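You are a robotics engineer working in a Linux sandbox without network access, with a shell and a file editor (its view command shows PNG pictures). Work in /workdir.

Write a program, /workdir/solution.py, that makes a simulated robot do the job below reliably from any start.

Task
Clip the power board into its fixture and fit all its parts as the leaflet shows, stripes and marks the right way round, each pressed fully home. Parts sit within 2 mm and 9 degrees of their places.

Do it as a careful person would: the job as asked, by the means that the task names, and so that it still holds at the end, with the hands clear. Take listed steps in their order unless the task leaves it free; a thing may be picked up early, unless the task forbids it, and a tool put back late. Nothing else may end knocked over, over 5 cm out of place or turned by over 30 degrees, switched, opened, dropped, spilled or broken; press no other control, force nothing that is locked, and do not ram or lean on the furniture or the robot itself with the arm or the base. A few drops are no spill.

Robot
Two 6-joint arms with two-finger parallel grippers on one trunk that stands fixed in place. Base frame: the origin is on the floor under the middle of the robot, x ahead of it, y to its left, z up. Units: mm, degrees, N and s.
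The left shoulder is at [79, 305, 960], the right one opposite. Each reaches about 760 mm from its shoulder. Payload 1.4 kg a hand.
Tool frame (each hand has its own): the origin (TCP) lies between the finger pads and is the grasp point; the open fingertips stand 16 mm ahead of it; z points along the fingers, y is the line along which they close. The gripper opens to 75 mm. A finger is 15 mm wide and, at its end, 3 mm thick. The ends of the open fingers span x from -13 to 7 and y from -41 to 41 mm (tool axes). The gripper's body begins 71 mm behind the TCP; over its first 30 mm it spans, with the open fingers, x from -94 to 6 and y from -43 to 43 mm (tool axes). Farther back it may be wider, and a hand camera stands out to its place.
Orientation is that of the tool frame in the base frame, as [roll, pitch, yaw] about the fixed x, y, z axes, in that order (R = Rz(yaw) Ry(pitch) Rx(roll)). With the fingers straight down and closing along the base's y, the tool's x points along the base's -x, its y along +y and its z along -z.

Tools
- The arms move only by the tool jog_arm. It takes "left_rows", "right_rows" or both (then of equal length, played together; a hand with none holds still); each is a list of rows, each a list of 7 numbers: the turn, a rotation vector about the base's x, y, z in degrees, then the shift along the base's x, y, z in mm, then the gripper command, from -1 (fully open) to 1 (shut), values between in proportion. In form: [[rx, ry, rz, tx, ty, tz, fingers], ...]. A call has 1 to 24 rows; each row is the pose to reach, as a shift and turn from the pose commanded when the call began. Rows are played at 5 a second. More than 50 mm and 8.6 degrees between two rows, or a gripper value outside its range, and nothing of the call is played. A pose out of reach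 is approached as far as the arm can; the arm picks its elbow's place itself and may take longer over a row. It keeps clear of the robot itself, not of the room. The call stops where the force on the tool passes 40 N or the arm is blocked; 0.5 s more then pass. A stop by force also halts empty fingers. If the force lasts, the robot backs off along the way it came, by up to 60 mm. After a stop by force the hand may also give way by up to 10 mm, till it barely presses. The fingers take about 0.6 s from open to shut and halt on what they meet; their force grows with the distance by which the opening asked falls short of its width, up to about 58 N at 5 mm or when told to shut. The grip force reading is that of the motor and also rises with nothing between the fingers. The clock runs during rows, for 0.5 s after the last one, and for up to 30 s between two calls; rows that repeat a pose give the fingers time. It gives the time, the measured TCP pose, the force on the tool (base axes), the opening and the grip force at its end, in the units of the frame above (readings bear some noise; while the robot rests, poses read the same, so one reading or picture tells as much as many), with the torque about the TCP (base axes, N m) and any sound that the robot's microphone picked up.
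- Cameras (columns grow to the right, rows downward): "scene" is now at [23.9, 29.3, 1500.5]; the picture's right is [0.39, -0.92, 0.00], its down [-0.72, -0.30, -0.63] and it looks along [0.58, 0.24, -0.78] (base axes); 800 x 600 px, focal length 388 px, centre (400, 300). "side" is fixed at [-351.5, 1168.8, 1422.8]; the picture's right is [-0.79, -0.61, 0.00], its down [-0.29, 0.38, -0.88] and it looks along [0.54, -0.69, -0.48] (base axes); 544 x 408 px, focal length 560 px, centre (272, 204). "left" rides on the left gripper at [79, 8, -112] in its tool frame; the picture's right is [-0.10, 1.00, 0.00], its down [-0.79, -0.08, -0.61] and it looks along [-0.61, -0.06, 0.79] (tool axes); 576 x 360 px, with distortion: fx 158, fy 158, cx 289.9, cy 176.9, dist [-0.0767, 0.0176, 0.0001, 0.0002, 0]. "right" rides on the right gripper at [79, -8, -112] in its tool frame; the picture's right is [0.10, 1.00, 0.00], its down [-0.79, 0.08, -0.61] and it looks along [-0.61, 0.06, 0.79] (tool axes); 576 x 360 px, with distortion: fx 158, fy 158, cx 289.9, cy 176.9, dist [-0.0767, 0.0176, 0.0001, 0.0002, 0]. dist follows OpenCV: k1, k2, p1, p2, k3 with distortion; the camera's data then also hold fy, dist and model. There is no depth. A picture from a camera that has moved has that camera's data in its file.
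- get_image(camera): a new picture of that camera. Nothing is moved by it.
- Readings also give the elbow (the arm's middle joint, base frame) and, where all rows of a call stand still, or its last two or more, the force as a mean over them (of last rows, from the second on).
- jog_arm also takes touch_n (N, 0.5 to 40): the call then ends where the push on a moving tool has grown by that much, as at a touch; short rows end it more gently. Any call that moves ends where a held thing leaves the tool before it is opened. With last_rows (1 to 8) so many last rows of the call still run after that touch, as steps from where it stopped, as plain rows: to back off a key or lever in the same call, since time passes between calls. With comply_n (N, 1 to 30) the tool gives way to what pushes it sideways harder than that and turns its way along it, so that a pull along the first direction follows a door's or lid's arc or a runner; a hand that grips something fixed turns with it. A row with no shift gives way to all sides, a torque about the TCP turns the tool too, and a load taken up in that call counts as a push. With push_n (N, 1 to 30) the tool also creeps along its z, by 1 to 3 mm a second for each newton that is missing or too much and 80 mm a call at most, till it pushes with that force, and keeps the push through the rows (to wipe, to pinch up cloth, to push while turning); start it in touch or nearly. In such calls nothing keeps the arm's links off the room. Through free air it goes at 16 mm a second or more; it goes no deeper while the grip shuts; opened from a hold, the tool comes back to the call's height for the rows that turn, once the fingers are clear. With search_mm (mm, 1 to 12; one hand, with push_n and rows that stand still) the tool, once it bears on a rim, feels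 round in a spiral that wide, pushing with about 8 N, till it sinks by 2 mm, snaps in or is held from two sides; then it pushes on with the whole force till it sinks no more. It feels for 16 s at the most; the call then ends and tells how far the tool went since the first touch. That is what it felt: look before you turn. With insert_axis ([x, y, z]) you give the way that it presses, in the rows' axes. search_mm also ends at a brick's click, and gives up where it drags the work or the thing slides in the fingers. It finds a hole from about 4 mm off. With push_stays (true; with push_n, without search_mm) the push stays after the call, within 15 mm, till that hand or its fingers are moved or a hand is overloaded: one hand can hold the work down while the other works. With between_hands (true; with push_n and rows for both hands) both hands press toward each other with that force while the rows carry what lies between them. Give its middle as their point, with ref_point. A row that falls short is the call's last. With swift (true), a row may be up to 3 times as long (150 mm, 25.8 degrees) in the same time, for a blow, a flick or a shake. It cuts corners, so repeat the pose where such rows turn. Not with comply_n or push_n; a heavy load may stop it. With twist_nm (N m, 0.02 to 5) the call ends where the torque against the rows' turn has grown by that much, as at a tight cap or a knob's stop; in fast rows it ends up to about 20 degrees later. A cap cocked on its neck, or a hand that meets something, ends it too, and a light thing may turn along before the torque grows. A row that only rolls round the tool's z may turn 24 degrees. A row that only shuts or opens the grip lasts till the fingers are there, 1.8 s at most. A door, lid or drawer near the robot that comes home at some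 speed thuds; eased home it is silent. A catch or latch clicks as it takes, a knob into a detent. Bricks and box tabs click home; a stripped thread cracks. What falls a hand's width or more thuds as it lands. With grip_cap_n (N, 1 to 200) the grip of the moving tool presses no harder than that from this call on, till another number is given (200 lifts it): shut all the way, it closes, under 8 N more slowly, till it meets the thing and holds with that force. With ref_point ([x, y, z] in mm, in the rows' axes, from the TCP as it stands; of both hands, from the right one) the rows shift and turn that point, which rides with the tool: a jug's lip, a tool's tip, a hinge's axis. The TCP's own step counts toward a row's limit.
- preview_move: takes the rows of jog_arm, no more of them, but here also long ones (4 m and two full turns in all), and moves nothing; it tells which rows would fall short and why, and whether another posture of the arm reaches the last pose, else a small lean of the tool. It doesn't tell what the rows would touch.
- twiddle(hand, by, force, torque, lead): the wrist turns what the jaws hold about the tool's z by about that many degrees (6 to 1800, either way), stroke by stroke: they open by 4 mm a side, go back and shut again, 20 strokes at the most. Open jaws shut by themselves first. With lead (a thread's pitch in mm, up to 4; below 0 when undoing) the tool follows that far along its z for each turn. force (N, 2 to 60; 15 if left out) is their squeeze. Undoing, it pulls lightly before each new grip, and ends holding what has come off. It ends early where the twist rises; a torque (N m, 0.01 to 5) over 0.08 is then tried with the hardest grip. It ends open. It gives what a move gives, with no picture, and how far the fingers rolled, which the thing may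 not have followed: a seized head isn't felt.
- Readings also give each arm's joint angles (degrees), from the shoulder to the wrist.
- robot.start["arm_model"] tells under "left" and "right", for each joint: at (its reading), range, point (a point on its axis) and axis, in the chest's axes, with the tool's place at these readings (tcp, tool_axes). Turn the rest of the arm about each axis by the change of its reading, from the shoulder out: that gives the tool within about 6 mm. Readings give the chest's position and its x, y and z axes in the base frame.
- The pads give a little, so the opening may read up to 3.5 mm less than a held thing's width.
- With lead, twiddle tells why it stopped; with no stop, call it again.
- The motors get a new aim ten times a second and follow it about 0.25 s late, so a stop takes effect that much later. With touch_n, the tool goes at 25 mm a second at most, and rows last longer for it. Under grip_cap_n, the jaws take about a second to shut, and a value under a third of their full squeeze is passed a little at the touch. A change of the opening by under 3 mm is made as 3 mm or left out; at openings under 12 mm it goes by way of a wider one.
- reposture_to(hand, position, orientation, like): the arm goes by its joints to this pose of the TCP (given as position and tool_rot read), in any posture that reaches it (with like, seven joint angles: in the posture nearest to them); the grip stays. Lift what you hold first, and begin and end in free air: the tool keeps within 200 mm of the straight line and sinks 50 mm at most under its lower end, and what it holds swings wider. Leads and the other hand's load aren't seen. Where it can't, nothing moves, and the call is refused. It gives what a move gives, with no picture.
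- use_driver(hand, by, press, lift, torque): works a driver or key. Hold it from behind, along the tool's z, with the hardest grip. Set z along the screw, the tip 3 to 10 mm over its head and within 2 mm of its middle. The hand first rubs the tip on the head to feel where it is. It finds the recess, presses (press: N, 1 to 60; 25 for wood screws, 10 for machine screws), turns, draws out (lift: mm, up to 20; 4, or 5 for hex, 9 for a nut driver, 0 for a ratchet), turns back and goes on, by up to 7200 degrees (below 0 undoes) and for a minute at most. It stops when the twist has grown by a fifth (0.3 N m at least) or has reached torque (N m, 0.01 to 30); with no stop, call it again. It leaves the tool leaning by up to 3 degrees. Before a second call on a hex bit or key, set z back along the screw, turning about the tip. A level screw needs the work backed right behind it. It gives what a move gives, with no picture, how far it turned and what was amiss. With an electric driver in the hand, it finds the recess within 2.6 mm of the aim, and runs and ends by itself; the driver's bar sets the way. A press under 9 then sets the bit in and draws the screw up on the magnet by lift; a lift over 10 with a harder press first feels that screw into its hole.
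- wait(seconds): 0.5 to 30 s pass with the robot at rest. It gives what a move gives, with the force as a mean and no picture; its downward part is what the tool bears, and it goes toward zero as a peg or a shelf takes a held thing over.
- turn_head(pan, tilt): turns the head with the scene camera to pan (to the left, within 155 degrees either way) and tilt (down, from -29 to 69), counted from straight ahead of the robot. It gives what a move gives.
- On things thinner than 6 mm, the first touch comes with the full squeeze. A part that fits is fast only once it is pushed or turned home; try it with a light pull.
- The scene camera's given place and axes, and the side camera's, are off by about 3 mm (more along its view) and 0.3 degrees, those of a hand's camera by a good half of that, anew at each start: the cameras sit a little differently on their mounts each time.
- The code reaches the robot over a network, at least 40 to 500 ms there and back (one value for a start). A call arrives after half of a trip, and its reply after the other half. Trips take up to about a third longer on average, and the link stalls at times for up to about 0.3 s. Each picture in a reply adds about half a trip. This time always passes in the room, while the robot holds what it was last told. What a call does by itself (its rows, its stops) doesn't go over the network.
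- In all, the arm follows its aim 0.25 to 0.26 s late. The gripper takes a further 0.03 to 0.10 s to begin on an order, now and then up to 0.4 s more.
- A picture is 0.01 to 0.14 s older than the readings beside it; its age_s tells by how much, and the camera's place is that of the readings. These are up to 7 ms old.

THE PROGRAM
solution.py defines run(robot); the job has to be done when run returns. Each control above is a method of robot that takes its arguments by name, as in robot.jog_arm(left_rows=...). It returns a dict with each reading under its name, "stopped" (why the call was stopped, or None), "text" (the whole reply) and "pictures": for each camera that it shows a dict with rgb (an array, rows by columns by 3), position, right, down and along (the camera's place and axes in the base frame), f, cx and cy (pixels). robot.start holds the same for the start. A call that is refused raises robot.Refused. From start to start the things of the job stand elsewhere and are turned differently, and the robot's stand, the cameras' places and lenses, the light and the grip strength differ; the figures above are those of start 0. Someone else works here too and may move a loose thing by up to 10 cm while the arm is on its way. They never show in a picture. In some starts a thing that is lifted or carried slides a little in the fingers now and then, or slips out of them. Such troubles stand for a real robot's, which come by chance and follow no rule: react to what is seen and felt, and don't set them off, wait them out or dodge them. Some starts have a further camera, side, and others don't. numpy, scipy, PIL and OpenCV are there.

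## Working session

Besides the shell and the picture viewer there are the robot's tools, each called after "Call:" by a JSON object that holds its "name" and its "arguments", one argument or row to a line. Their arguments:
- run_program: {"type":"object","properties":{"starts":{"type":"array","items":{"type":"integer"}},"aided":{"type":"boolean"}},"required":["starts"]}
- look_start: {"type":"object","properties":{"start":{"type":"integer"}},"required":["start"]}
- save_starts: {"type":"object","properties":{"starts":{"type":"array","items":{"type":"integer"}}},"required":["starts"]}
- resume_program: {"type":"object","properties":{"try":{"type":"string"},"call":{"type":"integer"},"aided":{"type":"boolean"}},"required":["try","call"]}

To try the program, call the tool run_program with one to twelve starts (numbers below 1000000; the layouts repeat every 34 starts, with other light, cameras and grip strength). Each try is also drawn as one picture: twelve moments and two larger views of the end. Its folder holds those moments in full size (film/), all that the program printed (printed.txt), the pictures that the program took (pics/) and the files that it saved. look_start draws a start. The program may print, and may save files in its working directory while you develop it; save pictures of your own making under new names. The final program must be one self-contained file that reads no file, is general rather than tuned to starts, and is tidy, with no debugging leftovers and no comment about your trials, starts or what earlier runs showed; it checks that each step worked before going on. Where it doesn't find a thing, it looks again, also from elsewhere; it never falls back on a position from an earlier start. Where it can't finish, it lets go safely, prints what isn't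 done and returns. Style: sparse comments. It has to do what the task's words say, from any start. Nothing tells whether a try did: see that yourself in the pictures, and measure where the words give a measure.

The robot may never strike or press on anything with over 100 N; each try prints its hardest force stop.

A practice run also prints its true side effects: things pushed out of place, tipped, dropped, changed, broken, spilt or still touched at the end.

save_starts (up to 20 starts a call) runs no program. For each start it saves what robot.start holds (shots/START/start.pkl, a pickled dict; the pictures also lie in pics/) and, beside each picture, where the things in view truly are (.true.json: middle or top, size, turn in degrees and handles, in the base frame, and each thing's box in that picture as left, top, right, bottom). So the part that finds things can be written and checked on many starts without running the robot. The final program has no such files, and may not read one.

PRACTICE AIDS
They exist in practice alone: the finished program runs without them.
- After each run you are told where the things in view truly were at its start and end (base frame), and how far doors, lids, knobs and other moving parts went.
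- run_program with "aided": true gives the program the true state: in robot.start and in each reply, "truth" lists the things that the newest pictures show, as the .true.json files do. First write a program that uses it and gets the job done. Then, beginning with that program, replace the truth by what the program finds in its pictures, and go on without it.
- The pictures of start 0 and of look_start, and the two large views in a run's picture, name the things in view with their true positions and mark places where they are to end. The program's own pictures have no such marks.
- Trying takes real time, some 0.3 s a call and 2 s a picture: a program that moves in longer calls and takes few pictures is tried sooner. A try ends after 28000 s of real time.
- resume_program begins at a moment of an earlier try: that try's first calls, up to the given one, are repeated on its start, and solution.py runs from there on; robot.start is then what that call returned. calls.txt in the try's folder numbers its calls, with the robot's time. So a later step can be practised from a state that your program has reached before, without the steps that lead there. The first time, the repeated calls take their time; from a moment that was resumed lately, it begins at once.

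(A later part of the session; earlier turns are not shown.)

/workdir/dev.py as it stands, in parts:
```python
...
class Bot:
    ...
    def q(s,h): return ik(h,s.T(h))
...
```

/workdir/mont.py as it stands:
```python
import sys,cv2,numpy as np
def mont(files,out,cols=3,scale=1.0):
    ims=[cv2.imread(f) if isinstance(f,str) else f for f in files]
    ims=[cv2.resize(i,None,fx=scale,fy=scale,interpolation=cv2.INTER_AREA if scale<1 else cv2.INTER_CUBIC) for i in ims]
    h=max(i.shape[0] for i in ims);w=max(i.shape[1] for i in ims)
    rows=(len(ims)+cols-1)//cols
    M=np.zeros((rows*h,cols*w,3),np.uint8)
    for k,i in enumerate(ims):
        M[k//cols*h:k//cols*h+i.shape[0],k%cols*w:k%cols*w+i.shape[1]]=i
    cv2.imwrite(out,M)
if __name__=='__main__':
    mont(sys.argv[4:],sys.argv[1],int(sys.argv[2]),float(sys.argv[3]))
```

View /workdir/v/m0.png

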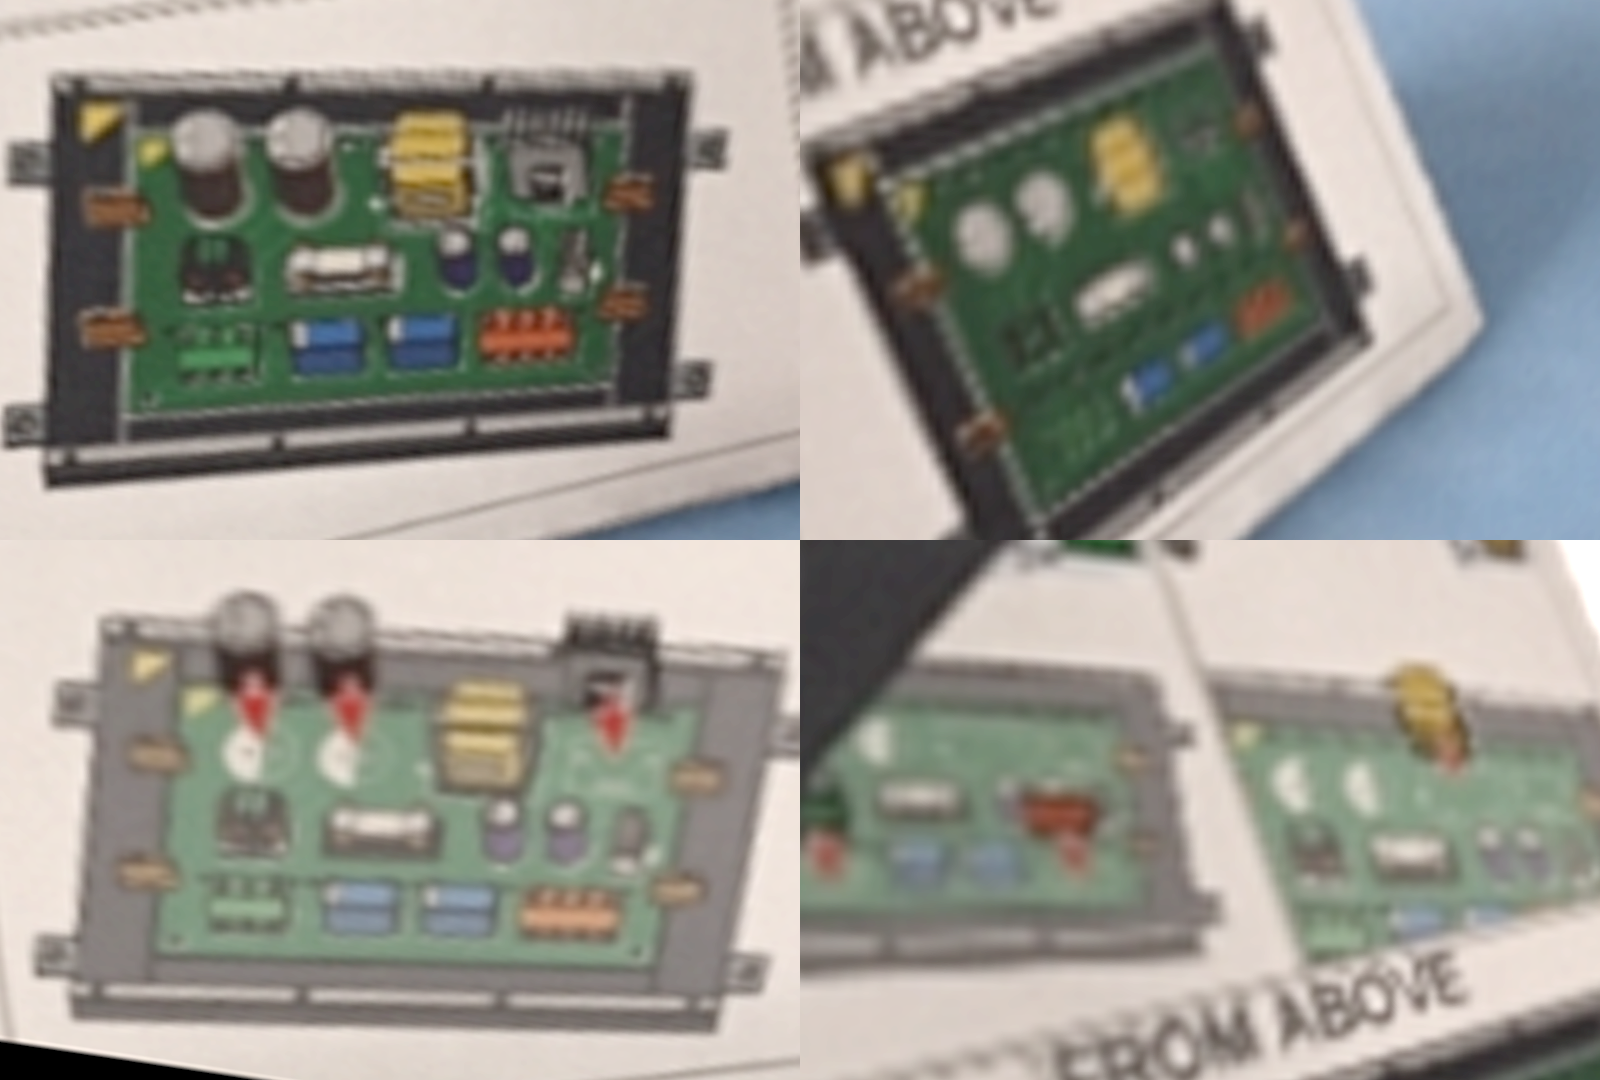

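```bash
cd /workdir
mkdir -p src; cat > src/a_geometry.py <<'E'
"""Clips the power board into its fixture and fits its parts as the leaflet shows."""
import itertools
import math
from dataclasses import dataclass, field

import cv2
import numpy as np
from scipy.spatial.transform import Rotation

cv2.setNumThreads(1)

TABLE = 740.0
SIDE = {"left": 1, "right": -1}
OTHER = {"left": "right", "right": "left"}
UP = np.array([0.0, 0.0, 1.0])
rad, deg, norm = np.radians, np.degrees, np.linalg.norm


# ---------------------------------------------------------------- geometry

def rx(a):
    c, s = math.cos(a), math.sin(a)
    return np.array([[1, 0, 0], [0, c, -s], [0, s, c]])


def ry(a):
    c, s = math.cos(a), math.sin(a)
    return np.array([[c, 0, s], [0, 1, 0], [-s, 0, c]])


def rz(a):
    c, s = math.cos(a), math.sin(a)
    return np.array([[c, -s, 0], [s, c, 0], [0, 0, 1]])


def pose(R=None, p=(0, 0, 0)):
    T = np.eye(4)
    if R is not None:
        T[:3, :3] = R
    T[:3, 3] = p
    return T


def inv(T):
    return pose(T[:3, :3].T, -T[:3, :3].T @ T[:3, 3])


def apply(T, P):
    return np.asarray(P) @ T[:3, :3].T + T[:3, 3]


def shifted(T, d):
    return pose(T[:3, :3], T[:3, 3] + d)


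def rotvec(R):
    return cv2.Rodrigues(np.ascontiguousarray(R, float))[0].ravel()


def rotation(v):
    return cv2.Rodrigues(np.ascontiguousarray(v, float))[0]


def twist(v):
    return pose(rotation(v[3:]), v[:3])


def untwist(T):
    return np.r_[T[:3, 3], Rotation.from_matrix(T[:3, :3]).as_rotvec()]


def skew(p):
    return np.array([[0, -p[2], p[1]], [p[2], 0, -p[0]], [-p[1], p[0], 0]])


def adjoint(T):
    R = T[:3, :3]
    return np.block([[R, skew(T[:3, 3]) @ R], [np.zeros((3, 3)), R]])


def spread(shift, turn, frame=None):
    """Covariance of a pose, from deviations (mm, degrees) in a frame that is given in the pose's own."""
    C = np.diag(np.r_[np.broadcast_to(shift, 3), rad(np.broadcast_to(turn, 3))] ** 2)
    return C if frame is None else adjoint(frame) @ C @ adjoint(frame).T


def unit(v):
    return np.asarray(v, float) / max(norm(v), 1e-9)


def angle(A, B):
    return deg(math.acos(np.clip((np.trace(A[:3, :3].T @ B[:3, :3]) - 1) / 2, -1, 1)))


def heading(T):
    return math.atan2(T[1, 0], T[0, 0])


def aim(yaw, lean, roll=0.0):
    """Tool orientation: its camera looks toward yaw, and the fingers lean that way from straight down."""
    return rz(rad(yaw)) @ rx(rad(roll)) @ ry(rad(180 - lean))


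# ---------------------------------------------------------------- arm

LIMITS = rad([[-148, 173], [-88, 118], [28, 175], [-88, 88], [-88, 88], [-118, 118]])
UPPER, FORE, BEND = 264.0, math.hypot(245, 60), math.atan2(60, 245)
FLANGE = np.array([44, 0, 166.3])


def links(hand, q):
    """Frames at the shoulder, the elbow, the wrist's two joints and the TCP."""
    s = SIDE[hand]
    R = rz(-s * q[0])
    shoulder = pose(R @ ry(q[1]), [60, s * 300, 960] + R @ [20, 0, 0])
    elbow = shoulder @ pose(ry(q[2]), [0, 0, UPPER])
    wrist = elbow @ pose(ry(q[3]), [-60, 0, 245])
    swivel = wrist @ pose(rx(-s * q[4]), [0, 0, 74])
    R = rz(-s * q[5])
    return shoulder, elbow, wrist, swivel, swivel @ pose(R, R @ FLANGE)


def forward(hand, q):
    return links(hand, q)[-1]


def inverse(hand, T):
    s, R = SIDE[hand], T[:3, :3]
    w = T[:3, 3] - R @ FLANGE - (60, s * 300, 960)
    turn = math.atan2(w[1], w[0])
    M = rz(-turn) @ R
    pitch = math.atan2(M[0, 2], M[2, 2]) % (2 * math.pi)
    r = math.hypot(w[0], w[1]) - 20 - 74 * math.sin(pitch)
    z = w[2] - 74 * math.cos(pitch)
    c = (r * r + z * z - UPPER ** 2 - FORE ** 2) / (2 * UPPER * FORE)
    if abs(c) > 1:
        return None
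    bend = math.acos(c)
    lift = math.atan2(r, z) - math.atan2(FORE * math.sin(bend), UPPER + FORE * c)
    return np.array([-s * turn, lift, bend + BEND, pitch - lift - bend - BEND,
                     s * math.asin(max(-1, min(1, M[1, 2]))), -s * math.atan2(M[1, 0], M[1, 1])])


def slack(q):
    """Degrees to the nearest joint limit."""
    return -99.0 if q is None else deg(min((q - LIMITS[:, 0]).min(), (LIMITS[:, 1] - q).min()))


def mount(hand):
    """The hand camera in the tool frame."""
    s = SIDE[hand]
    along = unit([-79, -8 * s, 102.2])
    right = unit([-8 * s, 79, 0])
    return pose(np.stack([right, np.cross(along, right), along], 1), [79, 8 * s, -112])
E
cat > src/b_models.py <<'E'


# ---------------------------------------------------------------- shapes of the things

# Typical colour of a face that looks up, and how far a face may depart from it.
PAINTS = {
    "white": ((190, 186, 180), 25), "black": ((34, 33, 35), 20), "metal": ((125, 125, 127), 70),
    "purple": ((62, 38, 118), 15), "brown": ((80, 46, 38), 15), "blue": ((40, 100, 175), 15),
    "green": ((50, 135, 68), 15), "orange": ((165, 80, 35), 15), "yellow": ((190, 165, 45), 15),
    "copper": ((125, 78, 45), 25), "core": ((45, 120, 72), 20), "alloy": ((130, 130, 133), 40),
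    "resist": ((26, 82, 45), 25), "ink": ((170, 112, 142), 25), "brass": ((110, 90, 35), 30),
    "amber": ((200, 135, 50), 20), "frame": ((52, 50, 56), 30), "floor": ((85, 86, 86), 30),
    "rail": ((135, 135, 133), 50), "pink": ((175, 115, 130), 20), "lid": ((125, 128, 135), 40),
}
PAINT = {name: k for k, name in enumerate(PAINTS)}
COLOURS = np.array([c for c, _ in PAINTS.values()], np.float32)
LEEWAY = np.array([d for _, d in PAINTS.values()], np.float32)
CORNERS = np.array(list(itertools.product((-1, 1), repeat=3)), float)


class Solid:
    """A box, or a cylinder along one of its axes."""

    def __init__(self, paint, x, y, z, axis=None):
        span = np.array([(-s, s) if np.isscalar(s) else s for s in (x, y, z)], float)
        self.paint, self.axis = PAINT[paint], axis
        self.centre, self.half = span.mean(1), np.abs(span[:, 1] - span[:, 0]) / 2
        self.corners = self.centre + CORNERS * self.half


def near(c, r):
    return c - r, c + r


def post(paint, x, y, r, z):
    return Solid(paint, near(x, r), near(y, r), z, 2)


class Model:
    """Solids in a thing's own frame; marks(points, normals, paints) recolours spots on them."""

    def __init__(self, solids, marks=None, ink=None):
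        self.solids, self.marks, self.ink = solids, marks, ink
        corners = np.concatenate([s.corners for s in solids])
        self.box = Solid("black", *zip(corners.min(0), corners.max(0)))


def mark(paints, where, paint):
    paints[where] = PAINT[paint]


PIN = 5.0


def pins(places):
    return [post("metal", x, y, 0.55, (-PIN + 0.3, 0)) for x, y in places]


def capacitor(paint, r, height, pitch):
    def marks(P, N, paints):
        top = N[:, 2] > 0.9
        mark(paints, top & (np.hypot(P[:, 0], P[:, 1]) < r - 1.2), "lid")
        mark(paints, top & (P[:, 0] < -0.45 * r), "white")
        mark(paints, (P[:, 0] < -0.86 * r) & (np.abs(N[:, 2]) < 0.5), "white")
    return Model([post(paint, 0, 0, r, (0, height))] + pins([(-pitch / 2, 0), (pitch / 2, 0)]), marks)


def terminal(paint, ways):
    xs = 10.0 * (np.arange(ways) - (ways - 1) / 2)

    def marks(P, N, paints):
        off = np.abs(P[:, :1] - xs).min(1)
        mark(paints, (N[:, 2] > 0.9) & (np.hypot(off, P[:, 1]) < 3.2) & (P[:, 2] < 18.2), "black")
        mark(paints, (N[:, 1] < -0.9) & (off < 2.8) & (np.abs(P[:, 2] - 6.5) < 3.2), "black")
    screws = [post("metal", x, 0, 2.2, (17, 18.6)) for x in xs]
    return Model([Solid(paint, 5 * ways, 7, (0, 18))] + screws + pins([(x, 0) for x in xs]), marks)


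def header():
    def marks(P, N, paints):
        mark(paints, (N[:, 2] > 0.9) & (np.abs(P[:, 0]) < 4.4) & (np.abs(P[:, 1]) < 10.4), "black")
    return Model([Solid("white", 6, 12, (0, 15)), Solid("white", (6, 8), 4, (7, 14))] + pins([(0, -6), (0, 6)]), marks)


def relay():
    def marks(P, N, paints):
        top = (N[:, 2] > 0.9) & (np.abs(P[:, 1]) < 5.7)
        mark(paints, top & (np.abs(P[:, 0] + 11.5) < 2), "white")
        mark(paints, top & (np.abs(P[:, 0] - 2.5) < 8.5) & (np.abs(P[:, 1]) < 1.6) & (P[:, 0] % 1 < 0.45), "white")
    return Model([Solid("blue", 14.5, 6.5, (0, 20.5))] + pins([(-10, -3.75), (-10, 3.75), (10, 0)]), marks)


def choke():
    def marks(P, N, paints):
        ring = paints == PAINT["copper"]
        r = np.hypot(P[:, 0], P[:, 2] - 15)
        mark(paints, ring & (np.abs(P[:, 0]) < 0.36 * r), "core")
        mark(paints, ring & (r < 4), "black")
    return Model([Solid("white", 13, 9, (0, 2.5)), Solid("copper", 12.5, 7, near(15, 12.5), 1),
                  Solid("white", 0.7, 7.8, (2.5, 28))] + pins(itertools.product((-9, 9), (-6, 6))), marks)


def transformer():
    def marks(P, N, paints):
        top = (N[:, 2] > 0.9) & (P[:, 2] > 32)
        mark(paints, top & (np.abs(P[:, 0]) < 17) & (np.abs(P[:, 1]) < 4.5), "yellow")
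        mark(paints, top & (np.hypot(P[:, 0] + 17.5, P[:, 1] + 3) < 2.4), "white")
        mark(paints, (N[:, 1] < -0.9) & (np.abs(P[:, 0]) < 9) & (np.abs(P[:, 2] - 16) < 4.5), "white")
    z = (5, 27)
    coil = [Solid("yellow", 15, 11, z), Solid("yellow", 9, 17, z)]
    coil += [post("yellow", x, y, 6, z) for x in (-9, 9) for y in (-11, 11)]
    legs = pins([(-12, -13), (12, -13), (-12, 13), (0, 13), (12, 13)])
    return Model([Solid("black", 21, 6, (0, 32.5)), Solid("black", 17, 17.5, (0, 3))] + coil + legs, marks)


def regulator():
    fins = [Solid("alloy", near(x, 0.8), (-4, 11.5), (0, 39)) for x in np.linspace(-16.2, 16.2, 7)]
    device = [Solid("black", 8, (-11.5, -6.5), (6, 26))]
    legs = pins([(-14, 3.8), (14, 3.8), (-5, -9.4), (0, -9.4), (5, -9.4)])
    return Model([Solid("alloy", 17, (-6.5, -3), (0, 39))] + fins + device + legs)


def fuse():
    def marks(P, N, paints):
        mark(paints, np.abs(P[:, 0]) > 9.5, "metal")
    return Model([Solid("white", 19, 5.1, 5.1, 0)], marks)


INK_STEP = 0.25
HOLDER = np.array([-16.0, -7.0])


def silkscreen():
    """How much white there is on the board, as a picture."""
    k = 4 / INK_STEP
    img = np.zeros((int(130 * k), int(200 * k)), np.uint8)

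    def at(x, y):
        return round((x + 100) * k), round((65 - y) * k)

    def disc(x, y, r, value=255, start=0, end=360):
        cv2.ellipse(img, at(x, y), (round(r * k),) * 2, 0, start, end, value, -1)

    def patch(x, y, w, h, value=255):
        cv2.rectangle(img, at(x - w / 2, y - h / 2), at(x + w / 2, y + h / 2), value, -1)

    def text(words, x, y, w, h):
        sheet = np.zeros((90, 60 * len(words)), np.uint8)
        cv2.putText(sheet, words, (10, 70), cv2.FONT_HERSHEY_SIMPLEX, 2, 255, 8)
        u, v, du, dv = cv2.boundingRect(sheet)
        (a, b), (c, d) = at(x - w / 2, y + h / 2), at(x + w / 2, y - h / 2)
        img[b:d, a:c] = cv2.resize(sheet[v:v + dv, u:u + du], (c - a, d - b), interpolation=cv2.INTER_AREA)

    for slot in SLOTS:
        kind, (x, y) = KINDS[slot.kind], slot.place
        w, h = kind.outline
        if kind.round:
            disc(x, y, w / 2 + 0.3)
            disc(x, y, w / 2 - 0.3, 0)
            disc(x, y, w / 2, 255, 90 + slot.turn, 270 + slot.turn)
        elif w:
            patch(x, y, w + 0.6, h + 0.6)
            patch(x, y, w - 0.6, h - 0.6, 0)
        if slot.kind == "relay":
            patch(x - w / 2 + 1.4, y, 2.8, h)
        for hole in slot.holes():
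            disc(*hole, 2.4, 170)
            disc(*hole, 1.15, 0)
    patch(91, -7, 3.2, 8.2)
    disc(-5, 31, 2.2)
    for x in (-92, 92):
        disc(x, -58, 3.6, 170)
        disc(x, -58, 2.2, 0)
    cv2.fillConvexPoly(img, np.array([at(-97, 62), at(-85, 62), at(-97, 50)]), 235)
    for words, x, y, w in (("C1", -68, 52, 8.6), ("C2", -32, 52, 8.8), ("U2", 70, 52.2, 8.8), ("L1", -66.2, 6.8, 8),
                           ("C3", 31.8, 5.8, 8.8), ("C4", 56.9, 5.8, 9), ("J3", 82, 9.6, 8.2), ("F1", -16, -19, 8),
                           ("J1", -64.2, -34.2, 7.8), ("K1", -20, -34.6, 8.8), ("K2", 19, -34.6, 9), ("J2", 64, -34.2, 8),
                           ("PWR-48", -10.9, -60, 22), ("REV B", 12.3, -60, 17.4)):
        text(words, x, y, w, 5 if len(words) == 2 else 4)
    img = cv2.resize(img, None, fx=0.25, fy=0.25, interpolation=cv2.INTER_AREA)
    return cv2.GaussianBlur(img.astype(np.float32) / 255, (0, 0), 0.8)


def board_model():
    x, y = HOLDER
    holder = [Solid("black", near(x, 22), near(y, 8), (0, 7))]
    holder += [Solid("black", near(x + s * 21, 1), near(y, 4), (7, 14)) for s in (-1, 1)]
    holder += [Solid("brass", near(x + s * 14, 3.5), near(y + t * 5.6, 0.6), (7, 19)) for s in (-1, 1) for t in (-1, 1)]
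    return Model([Solid("resist", 100, 65, (-1.6, 0))] + holder, ink=silkscreen())


def fixture_model():
    def marks(P, N, paints):
        top = (N[:, 2] > 0.9) & (np.abs(P[:, 2]) < 0.1)
        x, y = P[:, 0], P[:, 1]
        mark(paints, top & (x > -123) & (y < 80) & (y - 80 > x + 107), "yellow")
    solids = [Solid("floor", 100, 65, (-12, -11))]
    for s in (-1, 1):
        solids += [Solid("frame", (s * 100.5, s * 130), 93, (-12, 0)), Solid("frame", 100.5, (s * 65.5, s * 93), (-12, 0)),
                   Solid("frame", (s * 96, s * 100.5), 65.5, (-12, -1.6)), Solid("frame", 96, (s * 61, s * 65.5), (-12, -1.6)),
                   Solid("rail", 130, (s * 85, s * 93), (0, 4))]
    return Model(solids, marks)


def clip_model():
    return Model([Solid("amber", (-7, 15), 5, (0.3, 3)), Solid("amber", (-6, 14), 2.5, (3, 13)),
                  post("metal", 0, 0, 2.2, (12, 13.6))])


@dataclass
class Kind:
    model: Model
    outline: tuple
    round: bool = False


@dataclass
class Slot:
    kind: str
    place: tuple
    turn: int = 0

    def holes(self):
        legs = [s.centre for s in KINDS[self.kind].model.solids if s.centre[2] < -1]
        return [(rz(rad(self.turn)) @ c)[:2] + self.place for c in legs]


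KINDS = {
    "header": Kind(header(), (14, 25.6)),
    "fuse": Kind(fuse(), (0, 0)),
    "choke": Kind(choke(), (27.8, 19.6)),
    "small capacitor": Kind(capacitor("purple", 8, 25, 7.5), (18, 18), True),
    "relay": Kind(relay(), (31, 14.8)),
    "four-way terminal": Kind(terminal("orange", 4), (41.8, 15.6)),
    "three-way terminal": Kind(terminal("green", 3), (32, 15.6)),
    "transformer": Kind(transformer(), (43.6, 36.8)),
    "regulator": Kind(regulator(), (35.8, 26)),
    "large capacitor": Kind(capacitor("brown", 12.5, 40.5, 10), (26.8, 26.8), True),
}
SLOTS = [
    Slot("header", (82, -7)), Slot("fuse", tuple(HOLDER)),
    Slot("choke", (-66, -7)), Slot("small capacitor", (32, -7)), Slot("small capacitor", (57, -7), 180),
    Slot("relay", (-20, -46)), Slot("relay", (19, -46)),
    Slot("four-way terminal", (64, -46)), Slot("three-way terminal", (-64, -46)),
    Slot("transformer", (20, 35)),
    Slot("regulator", (70, 35)), Slot("large capacitor", (-32, 35)), Slot("large capacitor", (-68, 35)),
]
BOARD, FIXTURE, CLIP = board_model(), fixture_model(), clip_model()
E
cat > src/c_vision.py <<'E'


# ---------------------------------------------------------------- seeing: draw a model, compare it with a picture

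def blur(img, sigma):
    return cv2.GaussianBlur(img, (0, 0), sigma).reshape(img.shape)


def grow(mask, n):
    return cv2.dilate(mask.astype(np.uint8), cv2.getStructuringElement(cv2.MORPH_ELLIPSE, (2 * n + 1,) * 2)) > 0


def fill_in(img, known, sigma=1.5):
    """Spreads the known pixels of a picture over the rest."""
    w = known.astype(np.float32)[..., None]
    total, weight = 1e-6 * (img * w).sum((0, 1)) / max(w.sum(), 1), 1e-6
    for s, share in ((sigma, 1.0), (3 * sigma, 0.003)):
        total, weight = total + share * blur(img * w, s), weight + share * blur(w, s)
    return np.where(w > 0, img, total / weight).astype(np.float32)


class Lens:
    def __init__(self, data):
        self.f, self.centre = data["f"], np.array([data["cx"], data["cy"]]) - 0.5
        self.dist = list(data.get("dist", [0.0] * 5))
        self.height, self.width = data["rgb"].shape[:2]
        self.softness = 1.0
        grid = np.stack(np.meshgrid(np.arange(-1, self.width + 1), np.arange(-1, self.height + 1)), -1).astype(float)
        xy = (grid - self.centre) / self.f
        for _ in range(25 if any(self.dist) else 0):
            xy += 0.7 * (grid - self.pixels(xy)) / self.f
        self.slopes = xy.astype(np.float32)

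    def pixels(self, xy):
        k1, k2, p1, p2 = self.dist[:4]
        x, y = xy[..., 0], xy[..., 1]
        r2 = x * x + y * y
        scale = 1 + r2 * (k1 + k2 * r2) + 2 * (p1 * y + p2 * x)
        return np.stack([x * scale + p2 * r2, y * scale + p1 * r2], -1) * self.f + self.centre

    def project(self, P):
        return self.pixels(np.clip(P[..., :2] / np.maximum(P[..., 2:], 1.0), -4, 4))

    def rays(self, box, fine=1):
        u0, v0, u1, v1 = box
        xy = self.slopes[v0:v1 + 2, u0:u1 + 2]
        if fine > 1:
            xy = cv2.resize(xy, None, fx=fine, fy=fine, interpolation=cv2.INTER_LINEAR)
        xy = xy[fine:-fine, fine:-fine]
        return np.dstack([xy, np.ones(xy.shape[:2], np.float32)])

    def window(self, T, solid, pad):
        """The pixels that a solid may cover, with its frame T given in the camera's."""
        P = apply(T, solid.corners)
        if P[:, 2].max() < 5:
            return 0, 0, 0, 0
        if solid.half.max() > 15:
            P = (P[:, None, None] + (P[None, :, None] - P[:, None, None]) * np.linspace(0, 0.5, 5)[:, None]).reshape(-1, 3)
        uv = self.project(P)
        size = (self.width, self.height)
        lo, hi = np.clip(np.floor(uv.min(0)) - pad, 0, size), np.clip(np.ceil(uv.max(0)) + pad + 1, 0, size)
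        return int(lo[0]), int(lo[1]), int(hi[0]), int(hi[1])


@dataclass
class Picture:
    lens: Lens
    rgb: np.ndarray
    camera: np.ndarray
    hidden: np.ndarray = None
    others: list = field(default_factory=list)

    def project(self, P):
        return self.lens.project(apply(inv(self.camera), P))

    def ray(self, u, v):
        xy = cv2.getRectSubPix(self.lens.slopes[..., 0].copy(), (1, 1), (u + 1, v + 1)), \
            cv2.getRectSubPix(self.lens.slopes[..., 1].copy(), (1, 1), (u + 1, v + 1))
        return self.camera[:3, :3] @ [xy[0].item(), xy[1].item(), 1.0]

    def on_level(self, u, v, z):
        d = self.ray(u, v)
        return self.camera[:3, 3] + d * (z - self.camera[2, 3]) / d[2]


def cast(lens, model, T, box, fine=1):
    """Depth, paint and normal for each ray in a window; T is the model's frame in the camera's."""
    eye = inv(T)[:3, 3].astype(np.float32)
    rays = lens.rays(box, fine) @ T[:3, :3].astype(np.float32)
    D = np.ascontiguousarray(np.moveaxis(rays, 2, 0))
    D[np.abs(D) < 1e-6] = 1e-6
    depth = np.full(D.shape[1:], np.inf, np.float32)
    which = np.zeros(D.shape[1:], np.int16)
    for k, solid in enumerate(model.solids):
        u0, v0, u1, v1 = lens.window(T, solid, 1) if depth.size > 6000 else box
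        cut = np.s_[max(v0 - box[1], 0) * fine:max(v1 - box[1], 0) * fine, max(u0 - box[0], 0) * fine:max(u1 - box[0], 0) * fine]
        d, o, half = D[(slice(None),) + cut], (eye - solid.centre).astype(np.float32), solid.half.astype(np.float32)
        enter, leave = np.float32(1), depth[cut]
        for a in range(3) if solid.axis is None else (solid.axis,):
            mid, reach = -o[a] / d[a], half[a] / np.abs(d[a])
            enter, leave = np.maximum(enter, mid - reach), np.minimum(leave, mid + reach)
        if solid.axis is not None:
            a, b = (solid.axis + 1) % 3, (solid.axis + 2) % 3
            dd = d[a] * d[a] + d[b] * d[b]
            mid = -(o[a] * d[a] + o[b] * d[b]) / dd
            reach = np.sqrt(np.maximum(half[a] ** 2 * dd - (o[a] * d[b] - o[b] * d[a]) ** 2, 0)) / dd
            enter, leave = np.maximum(enter, mid - reach), np.minimum(leave, mid + reach)
        hit = enter < leave
        depth[cut][hit], which[cut][hit] = enter[hit], k
    return depth, which, rays, eye


class Drawing:
    """A model as a camera would see it, split into layers of one paint and one direction each."""

    def __init__(self, lens, model, T, box, fine=2):
        depth, which, rays, eye = cast(lens, model, T, box, fine)
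        h, w = depth.shape[0] // fine, depth.shape[1] // fine
        v, u = np.nonzero(np.isfinite(depth))
        k, t = which[v, u], depth[v, u]
        P = eye + rays[v, u] * t[:, None]
        centres, halves, axes, paints = (np.array([getattr(s, n) for s in model.solids], float)[k]
                                         for n in ("centre", "half", "axis", "paint"))
        rel = P - centres
        face = np.argmax(np.abs(rel) - halves, 1)
        N = np.eye(3)[face] * np.sign(rel)
        along = np.arange(3) == axes[:, None]
        curved = along.any(1) & (((np.abs(rel) - halves) * along).sum(1) < -0.01)
        N[curved] = (rel / halves * ~along)[curved]
        paints = paints.astype(int)
        if model.marks:
            model.marks(P, N, paints)
        cell = (v // fine) * w + u // fine
        cells, groups, shares = np.repeat(cell, 3), (6 * paints[:, None] + 2 * np.arange(3) + (N < 0)).ravel(), (N * N).ravel()
        used = shares > 1e-3
        cells, groups, shares = cells[used], groups[used], shares[used]
        if model.ink is not None:
            top = (paints == PAINT["resist"]) & (N[:, 2] > 0.9)
            col, row = (P[top, 0] + 100) / INK_STEP, (65 - P[top, 1]) / INK_STEP
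            ink = model.ink[np.clip(row.astype(int), 0, model.ink.shape[0] - 1), np.clip(col.astype(int), 0, model.ink.shape[1] - 1)]
            cells, groups, shares = np.r_[cells, cell[top]], np.r_[groups, np.full(len(ink), 6 * PAINT["ink"] + 4)], np.r_[shares, ink]
        present = np.bincount(groups, minlength=1) > 0
        self.groups = np.flatnonzero(present)
        n = max(len(self.groups), 1)
        layers = np.bincount(cells * n + (np.cumsum(present) - 1)[groups], shares, h * w * n) / fine ** 2
        self.layers = layers.reshape(h, w, n).astype(np.float32)
        count = np.bincount(cell, minlength=h * w).reshape(h, w)
        self.cover = (count / fine ** 2).astype(np.float32)
        self.depth = (np.bincount(cell, t, h * w).reshape(h, w) / np.maximum(count, 1)).astype(np.float32)

    def colours(self, up):
        """Expected colour of each layer, lit from above; up is that direction in the model's frame."""
        facing = up[self.groups % 6 // 2] * (1 - 2 * (self.groups % 2))
        return COLOURS[self.groups // 6] * (0.68 + 0.32 * facing)[:, None].astype(np.float32)


def covered(picture, box, depth):
    """Pixels of a window in which something else stands before the given depth."""
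    u0, v0, u1, v1 = box
    mask = np.zeros(depth.shape, bool) if picture.hidden is None else picture.hidden[v0:v1, u0:u1].copy()
    for model, T in picture.others:
        T = inv(picture.camera) @ T
        a0, b0, a1, b1 = picture.lens.window(T, model.box, 1)
        a0, b0, a1, b1 = max(a0, u0), max(b0, v0), min(a1, u1), min(b1, v1)
        if a0 < a1 and b0 < b1:
            cut = np.s_[b0 - v0:b1 - v0, a0 - u0:a1 - u0]
            mask[cut] |= cast(picture.lens, model, T, (a0, b0, a1, b1))[0] < depth[cut]
    return mask


def band(img, weight, scale, wide):
    """What is left of a picture between a fine and a wide blur, from the pixels that count."""
    def mean(s):
        return blur(img * weight, s) / (blur(weight, s) + 1e-4)
    return (mean(scale) if scale > 0.3 else img) - mean(wide)


class Comparison:
    """A drawing laid over a picture, with its colours adapted to the light."""

    def __init__(self, picture, model, T, scale, fine=2):
        self.lens, self.T = picture.lens, inv(picture.camera) @ T
        self.box = u0, v0, u1, v1 = self.lens.window(self.T, model.box, int(6 + 3 * scale))
        self.count = 0
        if u1 - u0 < 8 or v1 - v0 < 8:
            return
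        drawing = Drawing(self.lens, model, self.T, self.box, fine)
        inside = drawing.cover > 0
        if inside.sum() < 10:
            return
        self.seen = seen = picture.rgb[v0:v1, u0:u1].astype(np.float32)
        depth = fill_in(drawing.depth[..., None], inside)[..., 0]
        free = ~grow(covered(picture, self.box, depth), 2)
        soft = self.lens.softness
        ground = fill_in(seen, free & ~grow(inside, int(round(1 + soft + 0.7 * scale))))
        layers, cover = blur(drawing.layers, soft), blur(drawing.cover, soft)[..., None]
        behind = ground * (1 - cover)
        region = free & (cover[..., 0] > 0.02)
        self.visible = (free & inside).sum() / inside.sum()
        if region.sum() < 10:
            return
        A, b, usual = layers[region], (seen - behind)[region], drawing.colours(T[2, :3])
        guess = A @ usual
        usual *= np.clip((guess * b).sum() / (guess * guess).sum(), 0.5, 1.7)
        tie = (25 / LEEWAY[drawing.groups // 6]) ** 2 * (1 + 4 * scale)
        self.tints = np.linalg.solve(A.T @ A + np.diag(tie), A.T @ b + tie[:, None] * usual).astype(np.float32)
        self.drawn = behind + layers @ self.tints
        self.expected = behind + layers @ usual
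        self.free, self.region, self.ground, self.groups = free, region, ground, drawing.groups

        weight, wide = free.astype(np.float32)[..., None], 2.2 + 2 * scale
        self.target, source = band(seen, weight, scale, wide), band(self.drawn, weight, scale, wide)
        gx, gy = (cv2.Sobel(source, -1, dx, 1 - dx, ksize=1, scale=0.5) for dx in (1, 0))
        strength = (gx * gx + gy * gy).sum(2)
        use = grow(inside, int(2 + scale)) & ~grow(~free, 1)
        use[:2], use[-2:], use[:, :2], use[:, -2:] = False, False, False, False
        self.use = use
        if use.sum() > 3000:
            use = use & (strength > np.partition(strength[use], -3000)[-3000])
        v, u = np.nonzero(use)
        self.count = len(u)
        self.points = apply(inv(self.T), self.lens.rays(self.box)[v, u] * depth[v, u, None])
        self.source, self.slope = source[v, u], np.stack([gx[v, u], gy[v, u]], -1)
        self.whole = source

    def sample(self, T):
        uv = (self.lens.project(apply(T, self.points)) - self.box[:2]).astype(np.float32)
        return cv2.remap(self.target, uv[None, :, 0], uv[None, :, 1], cv2.INTER_CUBIC, borderMode=cv2.BORDER_REPLICATE)[0]

    def refine(self, prior, information, rounds=5):
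        """Moves the model to fit; prior is its expected frame in the camera's."""
        T = self.T
        base = self.lens.project(apply(T, self.points))
        steps = np.r_[[0.05] * 3, [0.001] * 3]
        flow = np.stack([self.lens.project(apply(T @ twist(d), self.points)) - base for d in np.diag(steps)], -1) / steps
        J = np.einsum("ncu,nup->ncp", self.slope, flow)
        contrast = (self.slope ** 2).sum((1, 2))
        level = 0.5 * np.percentile(contrast, 80) + 4
        for _ in range(rounds):
            r = self.sample(T) - self.source
            miss = (r * r).sum(1)
            w = 1 / (contrast + level) / (1 + miss / (2.5 * np.median(miss) + 0.3 * contrast + 10))
            w *= min(1.0, 600 / len(w)) ** 0.5 / 0.6
            Jw = (J * w[:, None, None]).reshape(-1, 6)
            H = Jw.T @ J.reshape(-1, 6)
            step = -np.linalg.solve(H + information, Jw.T @ r.ravel() + information @ untwist(inv(prior) @ T))
            T = T @ twist(step)
        seen = self.sample(T)
        self.match = (seen * self.source).sum() / math.sqrt((seen * seen).sum() * (self.source ** 2).sum() + 1e-6)
        return T, H


@dataclass
class Estimate:
    T: np.ndarray
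    cov: np.ndarray
    match: float = 0.0
    last: Comparison = None


def fit(picture, model, T, cov, scales=(1.5, 0.7, 0, 0), start=None):
    """The pose of a model that best explains a picture, given a pose T that is known with covariance cov."""
    information, prior = np.linalg.inv(cov), inv(picture.camera) @ T
    result = Estimate(T if start is None else start, cov)
    for scale in scales:
        comparison = Comparison(picture, model, result.T, scale, 1 if scale > 1 else 2)
        if comparison.count < 12:
            return Estimate(T, cov)
        found, H = comparison.refine(prior, information)
        result = Estimate(picture.camera @ found, np.linalg.inv(H + information), comparison.match, comparison)
    return result
E
cat > build.py <<'E'
import glob,sys
s=''.join(open(f).read() for f in sorted(glob.glob('/workdir/src/*.py')))
open('/workdir/lib.py','w').write(s)
if len(sys.argv)>1: open('/workdir/solution.py','w').write(s)
E
cat > vz.py <<'E'
from lib import *
import pickle,time
from mont import mont
np.set_printoptions(precision=2,suppress=True,linewidth=200)
_L={}
def pic(p,soft=None):
    key=(p['f'],p['rgb'].shape)
    if key not in _L: _L[key]=Lens(p)
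    R=np.stack([p['right'],p['down'],p['along']],1);u,_,v=np.linalg.svd(R)
    P=Picture(_L[key],p['rgb'],pose(u@v,p['position']))
    if soft: P.lens.softness=soft
    if 'dist' in p:
        P.hidden=np.zeros(p['rgb'].shape[:2],np.uint8); cv2.fillPoly(P.hidden,[np.array([(288,150),(335,215),(385,245),(380,290),(345,360),(230,360),(200,290),(205,245),(240,215)])],1); P.hidden=P.hidden>0
    return P
def show(c,size=220,flip=True,gam=.8):
    ims=[c.seen,np.where(c.free[...,None],c.drawn,0),128+2*(c.seen-c.drawn)*c.free[...,None]]
    k=size/max(c.seen.shape[:2]); ims=[(255*(i.clip(0,255)/255)**(gam if n<2 else 1)).astype(np.uint8) for n,i in enumerate(ims)]
    return [cv2.resize(i[::-1,::-1,::-1] if flip else i[...,::-1],None,fx=k,fy=k,interpolation=cv2.INTER_CUBIC) for i in ims]
def shots(run): return pickle.load(open(f'/workdir/runs/{run}/shots.pkl','rb'))
E
python3 build.py; cat > t3.py <<'E'
from vz import *
print(norm(mount('left')[:3,:3]-np.array([[-.1,1,0],[-.79,-.08,-.61],[-.61,-.06,.79]]).T))
S=[p for p in shots('006_start22') if p['tag'] and p['tag'][0]=='power board']
r=S[0]['read'];Tt=pose(Rotation.from_euler('xyz',r['left_tool_rot'],degrees=True).as_matrix(),r['left_position']);print(untwist(inv(mount('left'))@inv(Tt)@pic(S[0]).camera)*[1,1,1,57,57,57])
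B=pose(rz(rad(-81)),[479,396,758]);ims=[]
for k,p in enumerate(S):
    t=time.time(); P=pic(p,.7); e=fit(P,BOARD,B,spread(10,5),(4,4,2,1,0,0)); print(k,round(e.match,2),e.T[:3,3],deg(rotvec(e.T[:3,:3]@B[:3,:3].T)),np.sqrt(np.diag(e.cov))*[1,1,1,57,57,57],round(time.time()-t,2))
    if k in(2,6): ims+=show(e.last,650)
mont(ims,'v/a.png',3)
E
rm -f v/a.png; export OMP_NUM_THREADS=1 OPENBLAS_NUM_THREADS=1; python3 t3.py
```

```text
0.007848333328534756
[-0.7   0.17 -0.06  0.16  0.21 -0.16]
0 0.78 [483.47 394.42 760.05] [-1.04 -3.82 -0.13] [0.07 0.07 0.1  0.08 0.06 0.05] 0.31
1 0.77 [481.84 399.79 761.59] [-0.54 -3.98  0.04] [0.04 0.06 0.08 0.08 0.06 0.04] 0.32
2 0.76 [481.23 403.1  761.93] [ 0.06 -3.95  0.06] [0.04 0.05 0.08 0.09 0.06 0.04] 0.37
3 0.81 [479.7  405.87 761.54] [ 0.62 -4.02  0.03] [0.06 0.05 0.09 0.1  0.07 0.04] 0.29
4 0.81 [483.25 396.15 756.47] [-1.07 -4.02 -0.14] [0.04 0.05 0.1  0.15 0.06 0.03] 0.35
5 0.78 [482.17 400.6  757.28] [-0.66 -4.08 -0.05] [0.04 0.03 0.05 0.1  0.06 0.03] 0.4
6 0.77 [481.13 403.39 757.96] [-0.17 -4.28 -0.08] [0.04 0.03 0.04 0.11 0.07 0.03] 0.44
7 0.8 [479.86 406.15 757.45] [ 0.48 -4.1   0.03] [0.04 0.03 0.07 0.12 0.06 0.03] 0.38
8 0.22 [476.37 399.15 779.25] [-1.1  15.36 -3.17] [0.07 0.05 0.27 0.25 0.09 0.07] 0.19
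9 0.24 [477.85 394.36 753.48] [ 3.08 -3.3   0.63] [0.05 0.03 0.25 0.26 0.08 0.03] 0.21
10 0.21 [478.08 394.59 753.02] [ 2.07 -3.95  0.49] [0.05 0.04 0.18 0.2  0.07 0.03] 0.25
11 0.18 [478.59 393.25 748.99] [  2.97 -10.89   2.85] [0.11 0.02 0.2  0.21 0.08 0.03] 0.25
```

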